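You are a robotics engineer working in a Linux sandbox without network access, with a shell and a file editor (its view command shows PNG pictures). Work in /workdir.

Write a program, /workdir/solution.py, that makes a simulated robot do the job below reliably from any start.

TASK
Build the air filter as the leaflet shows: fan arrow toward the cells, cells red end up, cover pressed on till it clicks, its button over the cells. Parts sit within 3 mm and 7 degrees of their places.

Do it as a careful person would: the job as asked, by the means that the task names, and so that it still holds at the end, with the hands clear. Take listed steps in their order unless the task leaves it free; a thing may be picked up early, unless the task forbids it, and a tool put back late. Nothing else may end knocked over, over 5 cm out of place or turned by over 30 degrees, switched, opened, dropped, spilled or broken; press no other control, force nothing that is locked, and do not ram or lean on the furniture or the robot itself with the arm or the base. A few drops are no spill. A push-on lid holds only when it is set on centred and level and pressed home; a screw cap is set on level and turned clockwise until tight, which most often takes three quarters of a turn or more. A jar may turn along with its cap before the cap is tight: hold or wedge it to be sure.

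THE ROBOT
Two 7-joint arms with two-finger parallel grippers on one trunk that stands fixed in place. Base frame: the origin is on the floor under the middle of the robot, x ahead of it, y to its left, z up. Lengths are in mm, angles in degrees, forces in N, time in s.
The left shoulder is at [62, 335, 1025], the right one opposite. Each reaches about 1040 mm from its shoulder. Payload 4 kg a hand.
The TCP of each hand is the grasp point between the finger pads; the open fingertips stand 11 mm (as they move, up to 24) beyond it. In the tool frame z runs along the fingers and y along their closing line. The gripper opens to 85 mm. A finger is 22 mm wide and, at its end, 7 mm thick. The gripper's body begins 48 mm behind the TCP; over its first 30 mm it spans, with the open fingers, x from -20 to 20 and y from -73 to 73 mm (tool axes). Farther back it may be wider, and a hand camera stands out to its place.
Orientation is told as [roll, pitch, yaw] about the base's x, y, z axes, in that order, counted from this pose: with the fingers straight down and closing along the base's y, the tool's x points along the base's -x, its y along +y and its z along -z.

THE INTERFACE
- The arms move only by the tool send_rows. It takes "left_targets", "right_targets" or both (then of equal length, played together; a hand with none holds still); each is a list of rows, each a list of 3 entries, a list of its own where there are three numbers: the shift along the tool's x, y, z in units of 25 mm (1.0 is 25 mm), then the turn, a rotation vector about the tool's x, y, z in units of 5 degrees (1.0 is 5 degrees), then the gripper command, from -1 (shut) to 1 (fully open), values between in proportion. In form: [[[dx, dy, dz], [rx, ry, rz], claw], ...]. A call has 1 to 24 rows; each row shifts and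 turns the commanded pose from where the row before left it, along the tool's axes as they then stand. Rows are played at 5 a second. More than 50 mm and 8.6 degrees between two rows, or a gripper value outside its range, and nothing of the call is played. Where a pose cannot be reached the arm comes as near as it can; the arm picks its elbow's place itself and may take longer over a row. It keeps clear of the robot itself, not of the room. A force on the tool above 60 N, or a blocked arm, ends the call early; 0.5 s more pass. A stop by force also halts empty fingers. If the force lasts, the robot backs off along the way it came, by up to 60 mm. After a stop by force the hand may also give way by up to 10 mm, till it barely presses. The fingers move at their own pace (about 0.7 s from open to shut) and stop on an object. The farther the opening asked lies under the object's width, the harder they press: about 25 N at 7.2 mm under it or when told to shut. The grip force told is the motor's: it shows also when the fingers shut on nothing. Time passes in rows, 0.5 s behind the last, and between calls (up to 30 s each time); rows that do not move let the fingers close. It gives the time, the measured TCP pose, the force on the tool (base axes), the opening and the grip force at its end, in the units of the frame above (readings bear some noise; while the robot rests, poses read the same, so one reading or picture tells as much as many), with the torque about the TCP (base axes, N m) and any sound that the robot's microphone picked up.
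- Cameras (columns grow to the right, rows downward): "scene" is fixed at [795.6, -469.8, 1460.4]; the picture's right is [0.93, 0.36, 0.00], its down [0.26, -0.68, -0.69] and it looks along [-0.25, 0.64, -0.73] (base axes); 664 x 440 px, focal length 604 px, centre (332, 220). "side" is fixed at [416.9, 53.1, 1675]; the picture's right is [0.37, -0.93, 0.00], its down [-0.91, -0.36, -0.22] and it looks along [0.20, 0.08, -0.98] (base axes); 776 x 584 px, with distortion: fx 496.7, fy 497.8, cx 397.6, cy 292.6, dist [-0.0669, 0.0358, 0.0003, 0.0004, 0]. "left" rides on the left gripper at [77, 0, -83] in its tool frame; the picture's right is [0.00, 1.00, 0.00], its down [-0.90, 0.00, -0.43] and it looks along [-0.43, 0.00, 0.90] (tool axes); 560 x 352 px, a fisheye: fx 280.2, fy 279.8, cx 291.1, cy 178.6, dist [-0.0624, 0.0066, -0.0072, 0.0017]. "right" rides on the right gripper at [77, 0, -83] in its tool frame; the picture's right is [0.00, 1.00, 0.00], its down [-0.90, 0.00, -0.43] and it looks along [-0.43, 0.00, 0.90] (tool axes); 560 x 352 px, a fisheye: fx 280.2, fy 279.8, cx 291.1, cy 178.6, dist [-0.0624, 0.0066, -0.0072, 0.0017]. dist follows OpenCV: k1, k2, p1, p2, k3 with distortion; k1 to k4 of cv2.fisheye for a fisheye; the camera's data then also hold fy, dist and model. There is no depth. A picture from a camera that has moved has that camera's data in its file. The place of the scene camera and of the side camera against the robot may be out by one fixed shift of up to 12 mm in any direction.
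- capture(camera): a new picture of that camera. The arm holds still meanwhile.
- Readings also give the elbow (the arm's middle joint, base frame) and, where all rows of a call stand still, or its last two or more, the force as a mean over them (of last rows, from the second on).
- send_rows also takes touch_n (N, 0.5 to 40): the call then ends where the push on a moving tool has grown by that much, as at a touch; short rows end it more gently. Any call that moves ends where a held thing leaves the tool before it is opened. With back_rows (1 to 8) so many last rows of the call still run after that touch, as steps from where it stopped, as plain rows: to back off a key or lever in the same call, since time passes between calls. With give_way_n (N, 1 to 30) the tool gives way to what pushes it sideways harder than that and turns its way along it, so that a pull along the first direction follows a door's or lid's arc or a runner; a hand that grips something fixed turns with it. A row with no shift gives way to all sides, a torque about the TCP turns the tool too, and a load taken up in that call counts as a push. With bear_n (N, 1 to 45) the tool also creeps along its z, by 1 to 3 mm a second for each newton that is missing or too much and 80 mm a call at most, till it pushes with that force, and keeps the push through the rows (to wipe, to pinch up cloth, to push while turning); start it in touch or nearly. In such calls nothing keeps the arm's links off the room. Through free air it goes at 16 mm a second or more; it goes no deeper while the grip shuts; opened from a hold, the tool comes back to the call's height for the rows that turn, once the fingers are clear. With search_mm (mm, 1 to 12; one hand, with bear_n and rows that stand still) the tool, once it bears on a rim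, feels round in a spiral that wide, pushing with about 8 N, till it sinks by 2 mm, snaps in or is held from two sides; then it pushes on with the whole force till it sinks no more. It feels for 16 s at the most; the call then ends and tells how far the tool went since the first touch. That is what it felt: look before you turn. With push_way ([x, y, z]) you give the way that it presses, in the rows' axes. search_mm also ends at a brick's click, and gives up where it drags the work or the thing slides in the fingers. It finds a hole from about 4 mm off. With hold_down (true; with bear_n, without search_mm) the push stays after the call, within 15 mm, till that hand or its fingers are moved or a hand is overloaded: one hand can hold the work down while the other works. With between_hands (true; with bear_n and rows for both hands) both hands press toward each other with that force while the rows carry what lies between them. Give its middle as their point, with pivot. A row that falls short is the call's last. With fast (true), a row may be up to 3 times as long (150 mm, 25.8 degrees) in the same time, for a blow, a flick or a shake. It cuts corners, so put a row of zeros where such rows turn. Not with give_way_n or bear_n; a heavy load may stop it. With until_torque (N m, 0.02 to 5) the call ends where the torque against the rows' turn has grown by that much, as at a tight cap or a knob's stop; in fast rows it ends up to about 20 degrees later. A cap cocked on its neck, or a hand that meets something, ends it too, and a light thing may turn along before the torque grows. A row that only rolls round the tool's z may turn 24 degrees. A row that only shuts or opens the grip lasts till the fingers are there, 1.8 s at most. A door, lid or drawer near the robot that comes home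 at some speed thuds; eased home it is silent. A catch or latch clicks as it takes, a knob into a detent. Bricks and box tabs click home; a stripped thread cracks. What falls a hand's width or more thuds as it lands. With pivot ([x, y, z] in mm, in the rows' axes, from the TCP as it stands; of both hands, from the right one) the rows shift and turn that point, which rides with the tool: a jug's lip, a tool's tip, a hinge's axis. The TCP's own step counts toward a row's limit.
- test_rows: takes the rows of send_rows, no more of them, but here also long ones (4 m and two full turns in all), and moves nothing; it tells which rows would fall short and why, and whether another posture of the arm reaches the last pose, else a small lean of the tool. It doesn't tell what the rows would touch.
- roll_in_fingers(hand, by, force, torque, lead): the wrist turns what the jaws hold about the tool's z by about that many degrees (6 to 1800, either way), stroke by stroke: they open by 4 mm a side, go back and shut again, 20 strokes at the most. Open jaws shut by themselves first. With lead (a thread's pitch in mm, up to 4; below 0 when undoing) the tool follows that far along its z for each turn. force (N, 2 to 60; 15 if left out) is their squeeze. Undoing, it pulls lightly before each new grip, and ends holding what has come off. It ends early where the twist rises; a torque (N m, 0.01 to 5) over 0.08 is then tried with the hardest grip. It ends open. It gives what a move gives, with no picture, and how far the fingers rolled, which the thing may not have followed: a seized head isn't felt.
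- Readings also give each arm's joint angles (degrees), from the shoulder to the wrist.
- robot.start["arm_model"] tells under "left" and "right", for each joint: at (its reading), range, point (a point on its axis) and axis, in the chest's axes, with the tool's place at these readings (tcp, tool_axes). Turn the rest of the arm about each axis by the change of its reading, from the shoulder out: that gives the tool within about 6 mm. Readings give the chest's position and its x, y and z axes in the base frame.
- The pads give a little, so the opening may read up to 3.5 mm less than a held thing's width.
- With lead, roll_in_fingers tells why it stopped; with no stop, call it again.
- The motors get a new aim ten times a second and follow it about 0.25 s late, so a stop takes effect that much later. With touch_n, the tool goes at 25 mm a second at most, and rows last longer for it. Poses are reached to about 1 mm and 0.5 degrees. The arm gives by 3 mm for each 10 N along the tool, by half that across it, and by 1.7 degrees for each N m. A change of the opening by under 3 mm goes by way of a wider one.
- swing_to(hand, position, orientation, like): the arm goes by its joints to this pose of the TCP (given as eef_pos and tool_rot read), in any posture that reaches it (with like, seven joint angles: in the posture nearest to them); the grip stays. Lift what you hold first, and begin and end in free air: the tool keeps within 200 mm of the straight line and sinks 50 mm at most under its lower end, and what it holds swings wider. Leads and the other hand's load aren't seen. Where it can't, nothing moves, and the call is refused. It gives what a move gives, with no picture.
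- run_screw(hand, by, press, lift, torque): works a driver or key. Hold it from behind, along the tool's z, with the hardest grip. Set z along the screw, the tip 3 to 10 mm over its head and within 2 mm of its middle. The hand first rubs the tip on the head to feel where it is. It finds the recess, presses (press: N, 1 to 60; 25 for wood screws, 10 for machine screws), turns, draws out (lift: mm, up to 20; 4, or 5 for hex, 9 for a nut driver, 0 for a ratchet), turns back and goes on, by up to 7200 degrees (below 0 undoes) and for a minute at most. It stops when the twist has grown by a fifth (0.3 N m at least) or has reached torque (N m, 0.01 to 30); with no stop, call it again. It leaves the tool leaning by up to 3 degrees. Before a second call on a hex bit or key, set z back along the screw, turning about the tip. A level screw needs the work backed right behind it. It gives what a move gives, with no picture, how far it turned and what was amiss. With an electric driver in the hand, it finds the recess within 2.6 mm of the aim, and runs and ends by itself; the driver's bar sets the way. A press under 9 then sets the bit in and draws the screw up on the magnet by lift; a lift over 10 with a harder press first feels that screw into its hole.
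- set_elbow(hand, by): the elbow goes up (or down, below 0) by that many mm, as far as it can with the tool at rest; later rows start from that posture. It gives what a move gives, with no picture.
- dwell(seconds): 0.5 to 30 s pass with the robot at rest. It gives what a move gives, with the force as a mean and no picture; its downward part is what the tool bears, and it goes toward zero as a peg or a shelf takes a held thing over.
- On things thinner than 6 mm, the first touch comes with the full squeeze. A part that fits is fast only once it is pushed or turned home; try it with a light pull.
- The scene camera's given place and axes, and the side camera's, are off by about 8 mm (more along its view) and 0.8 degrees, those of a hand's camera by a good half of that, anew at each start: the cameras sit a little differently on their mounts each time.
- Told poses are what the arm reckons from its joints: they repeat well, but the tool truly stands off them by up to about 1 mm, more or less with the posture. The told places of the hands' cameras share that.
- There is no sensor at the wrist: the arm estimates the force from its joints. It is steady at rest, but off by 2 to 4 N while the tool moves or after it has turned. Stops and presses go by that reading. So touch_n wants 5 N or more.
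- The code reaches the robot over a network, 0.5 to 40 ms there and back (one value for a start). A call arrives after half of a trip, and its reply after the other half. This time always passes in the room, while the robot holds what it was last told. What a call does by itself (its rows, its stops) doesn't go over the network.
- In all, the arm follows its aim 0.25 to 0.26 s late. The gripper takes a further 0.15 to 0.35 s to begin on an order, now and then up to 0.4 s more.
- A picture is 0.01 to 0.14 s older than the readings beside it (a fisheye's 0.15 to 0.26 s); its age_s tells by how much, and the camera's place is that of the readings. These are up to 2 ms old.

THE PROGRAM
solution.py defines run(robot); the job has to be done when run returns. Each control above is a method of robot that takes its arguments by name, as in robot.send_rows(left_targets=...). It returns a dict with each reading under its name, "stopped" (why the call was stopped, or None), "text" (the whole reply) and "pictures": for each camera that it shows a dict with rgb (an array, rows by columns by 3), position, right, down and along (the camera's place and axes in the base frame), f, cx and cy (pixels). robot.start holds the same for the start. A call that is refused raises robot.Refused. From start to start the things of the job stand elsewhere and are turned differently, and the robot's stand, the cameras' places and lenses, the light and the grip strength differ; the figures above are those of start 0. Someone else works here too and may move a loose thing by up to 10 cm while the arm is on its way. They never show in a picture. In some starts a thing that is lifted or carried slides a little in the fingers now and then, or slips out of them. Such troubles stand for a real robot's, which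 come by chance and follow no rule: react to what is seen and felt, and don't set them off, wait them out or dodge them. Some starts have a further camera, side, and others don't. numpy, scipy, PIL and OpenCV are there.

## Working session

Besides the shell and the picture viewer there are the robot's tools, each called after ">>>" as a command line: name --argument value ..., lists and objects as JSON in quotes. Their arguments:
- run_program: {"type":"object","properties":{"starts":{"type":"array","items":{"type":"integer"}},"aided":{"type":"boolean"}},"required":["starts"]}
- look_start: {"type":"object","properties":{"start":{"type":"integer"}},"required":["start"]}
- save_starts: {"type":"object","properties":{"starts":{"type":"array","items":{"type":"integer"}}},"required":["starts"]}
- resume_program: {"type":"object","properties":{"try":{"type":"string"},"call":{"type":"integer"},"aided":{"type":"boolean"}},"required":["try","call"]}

Start 0 reads:
t: 0.0
left_eef_pos: [567.6, 323.5, 970.8]
left_tool_rot: [0.0, 0.0, -0.1]
left_force: [0.0, 0.0, 0.0]
left_torque: [0.0, 0.0, 0.0]
left_width: 85.1
left_gripper_force: 0.0
left_joint angles: [25.4, 34.2, 42.4, 80.9, -23.2, 73.8, -161.4]
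left_elbow: [280.1, 232.9, 1369.9]
right_eef_pos: [512.5, -180.1, 1037.1]
right_tool_rot: [0.0, 0.0, 0.0]
right_force: [0.0, 0.0, 0.0]
right_torque: [0.0, 0.0, 0.0]
right_width: 85.1
right_gripper_force: 0.1
right_joint angles: [-10.5, 31.5, -49.6, 76.8, 23.7, 82.3, 142.0]
right_elbow: [270.0, -376.9, 1385.9]
chest position: [-0.1, -0.0, 1024.8]
chest axes: [[1.0, -0.0002, 0.0], [0.0002, 1.0, 0.0], [0.0, 0.0, 1.0]]
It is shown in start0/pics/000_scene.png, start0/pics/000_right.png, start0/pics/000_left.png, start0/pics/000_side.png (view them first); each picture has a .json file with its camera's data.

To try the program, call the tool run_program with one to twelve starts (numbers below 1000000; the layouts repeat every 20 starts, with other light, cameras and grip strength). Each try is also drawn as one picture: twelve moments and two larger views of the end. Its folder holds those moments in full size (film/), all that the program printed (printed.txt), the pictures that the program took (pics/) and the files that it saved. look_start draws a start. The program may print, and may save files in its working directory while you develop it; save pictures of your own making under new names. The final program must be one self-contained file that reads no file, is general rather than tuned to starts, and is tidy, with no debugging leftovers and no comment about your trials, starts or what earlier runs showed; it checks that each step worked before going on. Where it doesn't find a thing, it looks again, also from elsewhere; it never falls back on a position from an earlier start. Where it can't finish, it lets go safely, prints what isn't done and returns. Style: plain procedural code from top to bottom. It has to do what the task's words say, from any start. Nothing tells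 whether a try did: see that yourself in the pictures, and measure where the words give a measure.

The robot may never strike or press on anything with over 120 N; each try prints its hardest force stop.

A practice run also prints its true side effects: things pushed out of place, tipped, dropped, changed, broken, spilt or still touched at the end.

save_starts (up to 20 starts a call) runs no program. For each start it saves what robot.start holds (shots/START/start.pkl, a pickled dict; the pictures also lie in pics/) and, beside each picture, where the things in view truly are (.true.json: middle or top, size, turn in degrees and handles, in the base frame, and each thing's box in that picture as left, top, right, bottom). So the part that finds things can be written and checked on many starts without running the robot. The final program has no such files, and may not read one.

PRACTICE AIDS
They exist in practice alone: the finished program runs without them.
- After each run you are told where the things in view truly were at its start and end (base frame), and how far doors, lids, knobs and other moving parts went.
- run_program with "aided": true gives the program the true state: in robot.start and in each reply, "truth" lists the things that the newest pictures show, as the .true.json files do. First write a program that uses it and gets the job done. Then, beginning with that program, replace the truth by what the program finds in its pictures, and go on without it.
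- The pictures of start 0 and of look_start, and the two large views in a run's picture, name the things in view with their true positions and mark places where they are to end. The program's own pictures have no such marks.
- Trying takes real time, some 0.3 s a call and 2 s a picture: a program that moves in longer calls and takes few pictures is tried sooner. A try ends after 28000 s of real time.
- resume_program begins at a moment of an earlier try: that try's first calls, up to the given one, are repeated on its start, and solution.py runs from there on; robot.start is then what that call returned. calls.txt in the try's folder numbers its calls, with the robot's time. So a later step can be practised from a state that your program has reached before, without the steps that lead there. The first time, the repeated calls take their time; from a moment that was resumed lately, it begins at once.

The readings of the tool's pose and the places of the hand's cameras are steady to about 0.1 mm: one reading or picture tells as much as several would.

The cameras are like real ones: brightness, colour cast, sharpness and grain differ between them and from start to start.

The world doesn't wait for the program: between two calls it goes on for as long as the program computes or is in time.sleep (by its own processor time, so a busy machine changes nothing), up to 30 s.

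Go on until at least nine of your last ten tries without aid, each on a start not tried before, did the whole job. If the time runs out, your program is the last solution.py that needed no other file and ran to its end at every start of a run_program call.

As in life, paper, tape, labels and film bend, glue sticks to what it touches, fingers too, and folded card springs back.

```bash
cd /workdir; ls -la . start0 start0/pics; cat start0/pics/*.json; nproc; python3 -c "import cv2, scipy, numpy; print(cv2.__version__, scipy.__version__, numpy.__version__)"; python3 --version
```

```text
.:
total 16
drwxr-xr-x  4 agent agent 4096 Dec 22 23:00 .
drwxr-xr-x 22 root  root  4096 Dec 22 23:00 ..
drwxr-xr-x  2 agent agent 4096 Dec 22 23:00 pics
drwxr-xr-x  3 agent agent 4096 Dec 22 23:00 start0

start0:
total 12
drwxr-xr-x 3 agent agent 4096 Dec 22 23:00 .
drwxr-xr-x 4 agent agent 4096 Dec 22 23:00 ..
drwxr-xr-x 2 agent agent 4096 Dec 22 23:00 pics

start0/pics:
total 1696
drwxr-xr-x 2 agent agent   4096 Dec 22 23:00 .
drwxr-xr-x 3 agent agent   4096 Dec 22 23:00 ..
-rw-r--r-- 1 agent agent    271 Jan  1  1970 000_left.json
-rw-r--r-- 1 agent agent 298678 Jan  1  1970 000_left.png
-rw-r--r-- 1 agent agent    273 Jan  1  1970 000_right.json
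-rw-r--r-- 1 agent agent 277125 Jan  1  1970 000_right.png
-rw-r--r-- 1 agent agent    194 Jan  1  1970 000_scene.json
-rw-r--r-- 1 agent agent 508365 Jan  1  1970 000_scene.png
-rw-r--r-- 1 agent agent    272 Jan  1  1970 000_side.json
-rw-r--r-- 1 agent agent 620989 Jan  1  1970 000_side.png
{"position": [490.7, 324.3, 1054.0], "right": [0.0014, 1.0, 0.0006], "down": [0.9025, -0.0015, 0.4308], "along": [0.4308, -0.0001, -0.9025], "f": 280.2, "cx": 291.1, "cy": 178.6, "fy": 279.8, "dist": [-0.0624, 0.0066, -0.0072, 0.0017], "model": "fisheye", "age_s": 0.226}{"position": [435.4, -180.7, 1120.0], "right": [0.0009, 1.0, -0.0002], "down": [0.9022, -0.0006, 0.4314], "along": [0.4314, -0.0005, -0.9022], "f": 280.2, "cx": 291.1, "cy": 178.6, "fy": 279.8, "dist": [-0.0624, 0.0066, -0.0072, 0.0017], "model": "fisheye", "age_s": 0.233}{"position": [795.6, -469.8, 1460.4], "right": [0.9331, 0.3595, 0.0], "down": [0.2617, -0.6794, -0.6855], "along": [-0.2465, 0.6397, -0.728], "f": 604.4, "cx": 332.0, "cy": 220.0, "age_s": 0.04}{"position": [416.9, 53.1, 1675.0], "right": [0.3674, -0.9301, 0.0], "down": [-0.908, -0.3586, -0.2166], "along": [0.2014, 0.0796, -0.9763], "f": 496.7, "cx": 397.6, "cy": 292.6, "fy": 497.8, "dist": [-0.0669, 0.0358, 0.0003, 0.0004, 0], "model": "radial", "age_s": 0.022}2
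4.12.0 1.16.1 2.3.5
Python 3.13.15
```

View /workdir/start0/pics/000_scene.png

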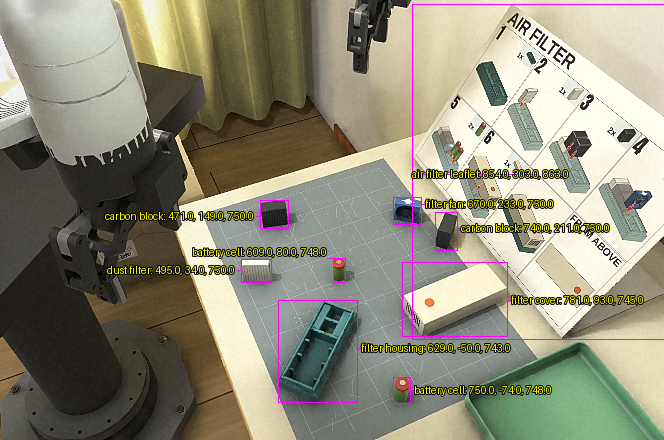

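View /workdir/start0/pics/000_right.png

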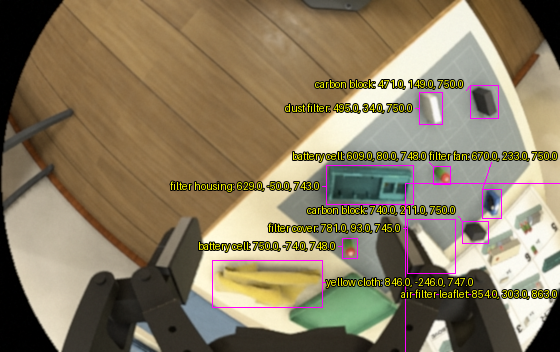

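View /workdir/start0/pics/000_left.png

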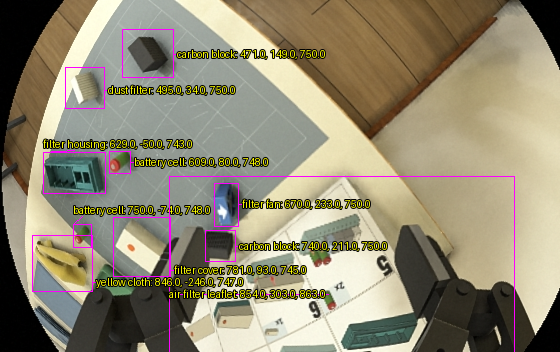

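View /workdir/start0/pics/000_side.png

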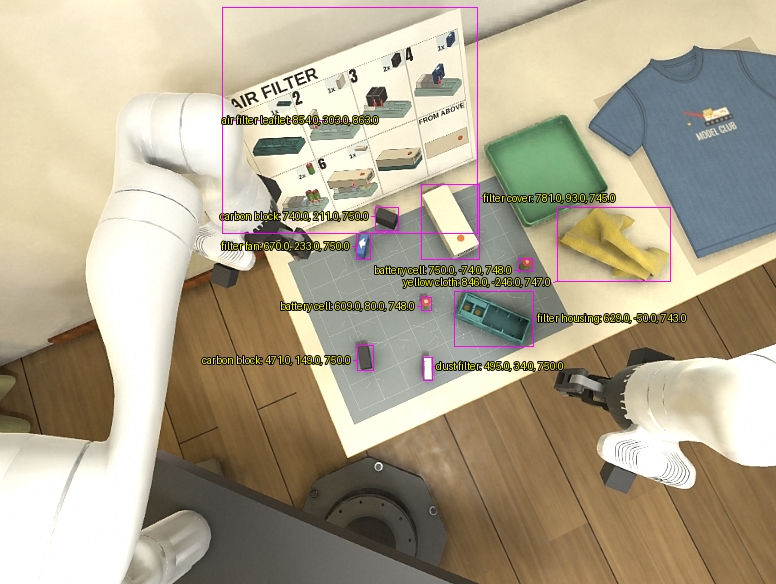

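>>> save_starts --starts '[0,1,2,3,4,5,6,7,8,9,10,11,12,13,14,15,16,17,18,19]'

```text
shots/0: start.pkl, pics/000_scene.true.json, pics/000_right.true.json, pics/000_left.true.json, pics/000_side.true.json
shots/1: start.pkl, pics/000_scene.true.json, pics/000_right.true.json, pics/000_left.true.json, pics/000_side.true.json
shots/2: start.pkl, pics/000_scene.true.json, pics/000_right.true.json, pics/000_left.true.json, pics/000_side.true.json
shots/3: start.pkl, pics/000_scene.true.json, pics/000_right.true.json, pics/000_left.true.json, pics/000_side.true.json
shots/4: start.pkl, pics/000_scene.true.json, pics/000_right.true.json, pics/000_left.true.json, pics/000_side.true.json
shots/5: start.pkl, pics/000_scene.true.json, pics/000_right.true.json, pics/000_left.true.json, pics/000_side.true.json
shots/6: start.pkl, pics/000_scene.true.json, pics/000_right.true.json, pics/000_left.true.json, pics/000_side.true.json
shots/7: start.pkl, pics/000_scene.true.json, pics/000_right.true.json, pics/000_left.true.json, pics/000_side.true.json
shots/8: start.pkl, pics/000_scene.true.json, pics/000_right.true.json, pics/000_left.true.json, pics/000_side.true.json
shots/9: start.pkl, pics/000_scene.true.json, pics/000_right.true.json, pics/000_left.true.json, pics/000_side.true.json
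shots/10: start.pkl, pics/000_scene.true.json, pics/000_right.true.json, pics/000_left.true.json, pics/000_side.true.json
shots/11: start.pkl, pics/000_scene.true.json, pics/000_right.true.json, pics/000_left.true.json, pics/000_side.true.json
shots/12: start.pkl, pics/000_scene.true.json, pics/000_right.true.json, pics/000_left.true.json, pics/000_side.true.json
shots/13: start.pkl, pics/000_scene.true.json, pics/000_right.true.json, pics/000_left.true.json, pics/000_side.true.json
shots/14: start.pkl, pics/000_scene.true.json, pics/000_right.true.json, pics/000_left.true.json, pics/000_side.true.json
shots/15: start.pkl, pics/000_scene.true.json, pics/000_right.true.json, pics/000_left.true.json, pics/000_side.true.json
shots/16: start.pkl, pics/000_scene.true.json, pics/000_right.true.json, pics/000_left.true.json, pics/000_side.true.json
shots/17: start.pkl, pics/000_scene.true.json, pics/000_right.true.json, pics/000_left.true.json, pics/000_side.true.json
shots/18: start.pkl, pics/000_scene.true.json, pics/000_right.true.json, pics/000_left.true.json, pics/000_side.true.json
shots/19: start.pkl, pics/000_scene.true.json, pics/000_right.true.json, pics/000_left.true.json, pics/000_side.true.json
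```

```bash
cd /workdir; ls shots/0 shots/0/pics; cat shots/0/pics/000_side.true.json; echo; python3 -c "
import pickle
s=pickle.load(open('shots/0/start.pkl','rb'))
for k,v in s.items():
    if k=='pictures':
        for c,p in v.items(): print(c,{a:(b.shape if a=='rgb' else b) for a,b in p.items()})
    else: print(k,':',v)
"
```

```text
shots/0:
pics
start.pkl

shots/0/pics:
000_left.json
000_left.png
000_left.true.json
000_right.json
000_right.png
000_right.true.json
000_scene.json
000_scene.png
000_scene.true.json
000_side.json
000_side.png
000_side.true.json
{"time_s": 0.0, "things": [{"name": "filter housing", "centre": [629.0, -50.0, 743.0], "size": [139.0, 54.0, 26.0], "yaw": 87.0, "tilt": 0, "foot_top_z": [730.0, 756.0], "box": [454, 291, 533, 346]}, {"name": "dust filter", "centre": [495.0, 34.0, 750.0], "size": [12.0, 40.0, 40.0], "yaw": -68.0, "tilt": 0, "foot_top_z": [730.0, 770.0], "box": [423, 357, 432, 380]}, {"name": "carbon block", "centre": [471.0, 149.0, 750.0], "size": [20.0, 40.0, 40.0], "yaw": 122.0, "tilt": 0, "foot_top_z": [730.0, 770.0], "box": [357, 345, 373, 370]}, {"name": "carbon block", "centre": [740.0, 211.0, 750.0], "size": [20.0, 40.0, 40.0], "yaw": 177.0, "tilt": 0, "foot_top_z": [730.0, 770.0], "box": [375, 207, 398, 230]}, {"name": "filter fan", "centre": [670.0, 233.0, 750.0], "size": [15.0, 40.0, 40.0], "yaw": 97.0, "tilt": 0, "foot_top_z": [730.0, 770.0], "box": [356, 233, 370, 259]}, {"name": "battery cell", "centre": [609.0, 80.0, 748.0], "size": [18.0, 18.0, 37.0], "yaw": 91.0, "tilt": 0, "foot_top_z": [730.0, 767.0], "box": [421, 297, 431, 310]}, {"name": "battery cell", "centre": [750.0, -74.0, 748.0], "size": [18.0, 18.0, 37.0], "yaw": -125.0, "tilt": 0, "foot_top_z": [730.0, 767.0], "box": [518, 258, 532, 271]}, {"name":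 "filter cover", "centre": [781.0, 93.0, 745.0], "size": [139.0, 54.0, 31.0], "yaw": -133.0, "tilt": 0, "foot_top_z": [730.0, 761.0], "box": [421, 184, 479, 259]}, {"name": "air filter leaflet", "centre": [854.0, 303.0, 863.0], "size": [420.0, 193.0, 265.0], "yaw": -45.0, "tilt": 0, "foot_top_z": [730.0, 995.0], "box": [222, 7, 477, 233]}, {"name": "yellow cloth", "centre": [846.0, -246.0, 747.0], "corners": [[820.0, -122.0, 751.0], [806.0, -305.0, 738.0], [876.0, -338.0, 743.0], [916.0, -174.0, 745.0]], "top_z": 783.0, "own_corners": [[797.0, -245.0, 731.0], [872.0, -301.0, 731.0], [927.0, -258.0, 731.0], [819.0, -123.0, 731.0]], "lies_open": 0.27, "box": [557, 207, 670, 281]}]}
stopped : None
text : t: 0.0
left_eef_pos: [567.6, 323.5, 970.8]
left_tool_rot: [0.0, 0.0, -0.1]
left_force: [0.0, 0.0, 0.0]
left_torque: [0.0, 0.0, 0.0]
left_width: 85.1
left_gripper_force: 0.0
left_joint angles: [25.4, 34.2, 42.4, 80.9, -23.2, 73.8, -161.4]
left_elbow: [280.1, 232.9, 1369.9]
right_eef_pos: [512.5, -180.1, 1037.1]
right_tool_rot: [0.0, 0.0, 0.0]
right_force: [0.0, 0.0, 0.0]
right_torque: [0.0, 0.0, 0.0]
right_width: 85.1
right_gripper_force: 0.1
right_joint angles: [-10.5, 31.5, -49.6, 76.8, 23.7, 82.3, 142.0]
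right_elbow: [270.0, -376.9, 1385.9]
chest position: [-0.1, -0.0, 1024.8]
chest axes: [[1.0, -0.0002, 0.0], [0.0002, 1.0, 0.0], [0.0, 0.0, 1.0]]
t : 0.0
left_eef_pos : [567.6, 323.5, 970.8]
left_tool_rot : [0.0, 0.0, -0.1]
left_force : [0.0, 0.0, 0.0]
left_torque : [0.0, 0.0, 0.0]
left_width : 85.1
left_gripper_force : 0.0
left_joint angles : [25.4, 34.2, 42.4, 80.9, -23.2, 73.8, -161.4]
left_elbow : [280.1, 232.9, 1369.9]
right_eef_pos : [512.5, -180.1, 1037.1]
right_tool_rot : [0.0, 0.0, 0.0]
right_force : [0.0, 0.0, 0.0]
right_torque : [0.0, 0.0, 0.0]
right_width : 85.1
right_gripper_force : 0.1
right_joint angles : [-10.5, 31.5, -49.6, 76.8, 23.7, 82.3, 142.0]
right_elbow : [270.0, -376.9, 1385.9]
chest position : [-0.1, -0.0, 1024.8]
chest axes : [[1.0, -0.0002, 0.0], [0.0002, 1.0, 0.0], [0.0, 0.0, 1.0]]
scene {'position': array([ 795.6, -469.8, 1460.4]), 'right': array([0.9331, 0.3595, 0.    ]), 'down': array([ 0.2617, -0.6794, -0.6855]), 'along': array([-0.2465,  0.6397, -0.728 ]), 'f': 604.4, 'cx': 332.0, 'cy': 220.0, 'age_s': 0.04, 'rgb': (440, 664, 3)}
right {'position': array([ 435.4, -180.7, 1120. ]), 'right': array([ 9.e-04,  1.e+00, -2.e-04]), 'down': array([ 9.022e-01, -6.000e-04,  4.314e-01]), 'along': array([ 4.314e-01, -5.000e-04, -9.022e-01]), 'f': 280.2, 'cx': 291.1, 'cy': 178.6, 'fy': 279.8, 'dist': array([-0.0624,  0.0066, -0.0072,  0.0017]), 'model': 'fisheye', 'age_s': 0.233, 'rgb': (352, 560, 3)}
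left {'position': array([ 490.7,  324.3, 1054. ]), 'right': array([1.4e-03, 1.0e+00, 6.0e-04]), 'down': array([ 0.9025, -0.0015,  0.4308]), 'along': array([ 4.308e-01, -1.000e-04, -9.025e-01]), 'f': 280.2, 'cx': 291.1, 'cy': 178.6, 'fy': 279.8, 'dist': array([-0.0624,  0.0066, -0.0072,  0.0017]), 'model': 'fisheye', 'age_s': 0.226, 'rgb': (352, 560, 3)}
side {'position': array([ 416.9,   53.1, 1675. ]), 'right': array([ 0.3674, -0.9301,  0.    ]), 'down': array([-0.908 , -0.3586, -0.2166]), 'along': array([ 0.2014,  0.0796, -0.9763]), 'f': 496.7, 'cx': 397.6, 'cy': 292.6, 'fy': 497.8, 'dist': array([-0.0669,  0.0358,  0.0003,  0.0004,  0.    ]), 'model': 'radial', 'age_s': 0.022, 'rgb': (584, 776, 3)}
arm_model : {'left': {'at': [25.36, 34.21, 42.42, 80.9, -23.23, 73.81, -161.37], 'range': [[-175.0, 175.0], [-126.0, 126.0], [-175.0, 175.0], [2.0, 145.0], [-175.0, 175.0], [-117.0, 117.0], [-175.0, 175.0]], 'point': [[60.0, 330.0, -128.4], [62.3, 334.9, 0.0], [171.9, 290.0, 174.0], [280.0, 233.6, 345.6], [470.9, 291.5, 285.0], [567.4, 323.7, 255.5], [567.4, 323.6, 88.0]], 'axis': [[0.0, 0.0, -1.0], [0.4282, 0.9037, 0.0], [0.508, -0.2407, 0.827], [-0.188, 0.906, 0.3792], [0.9104, 0.3056, -0.279], [-0.3181, 0.9481, 0.0005], [-0.0002, 0.0005, -1.0]], 'slides': [False, False, False, False, False, False, False], 'tcp': [567.4, 323.7, -54.0], 'tool_axes': [[-1.0, 0.0014, 0.0002], [0.0014, 1.0, 0.0005], [-0.0002, 0.0005, -1.0]]}, 'right': {'at': [-10.46, 31.47, -49.61, 76.75, 23.68, 82.31, 142.01], 'range': [[-175.0, 175.0], [-126.0, 126.0], [-175.0, 175.0], [2.0, 145.0], [-175.0, 175.0], [-117.0, 117.0], [-175.0, 175.0]], 'point': [[60.0, -330.0, -128.4], [59.0, -335.3, 0.0], [165.9, -361.5, 179.4], [270.5, -376.6, 361.4], [430.1, -244.7, 336.1], [512.7, -180.0, 321.9], [512.7,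 -179.9, 154.4]], 'axis': [[0.0, 0.0, 1.0], [0.1816, 0.9834, 0.0], [-0.5133, 0.0948, -0.853], [-0.5212, 0.7552, 0.3976], [-0.7813, -0.6096, 0.1338], [-0.6152, 0.7884, -0.0005], [-0.0003, 0.0004, 1.0]], 'slides': [False, False, False, False, False, False, False], 'tcp': [512.7, -180.0, 12.4], 'tool_axes': [[-1.0, 0.0004, -0.0003], [0.0004, 1.0, -0.0004], [0.0003, -0.0004, -1.0]]}}
```

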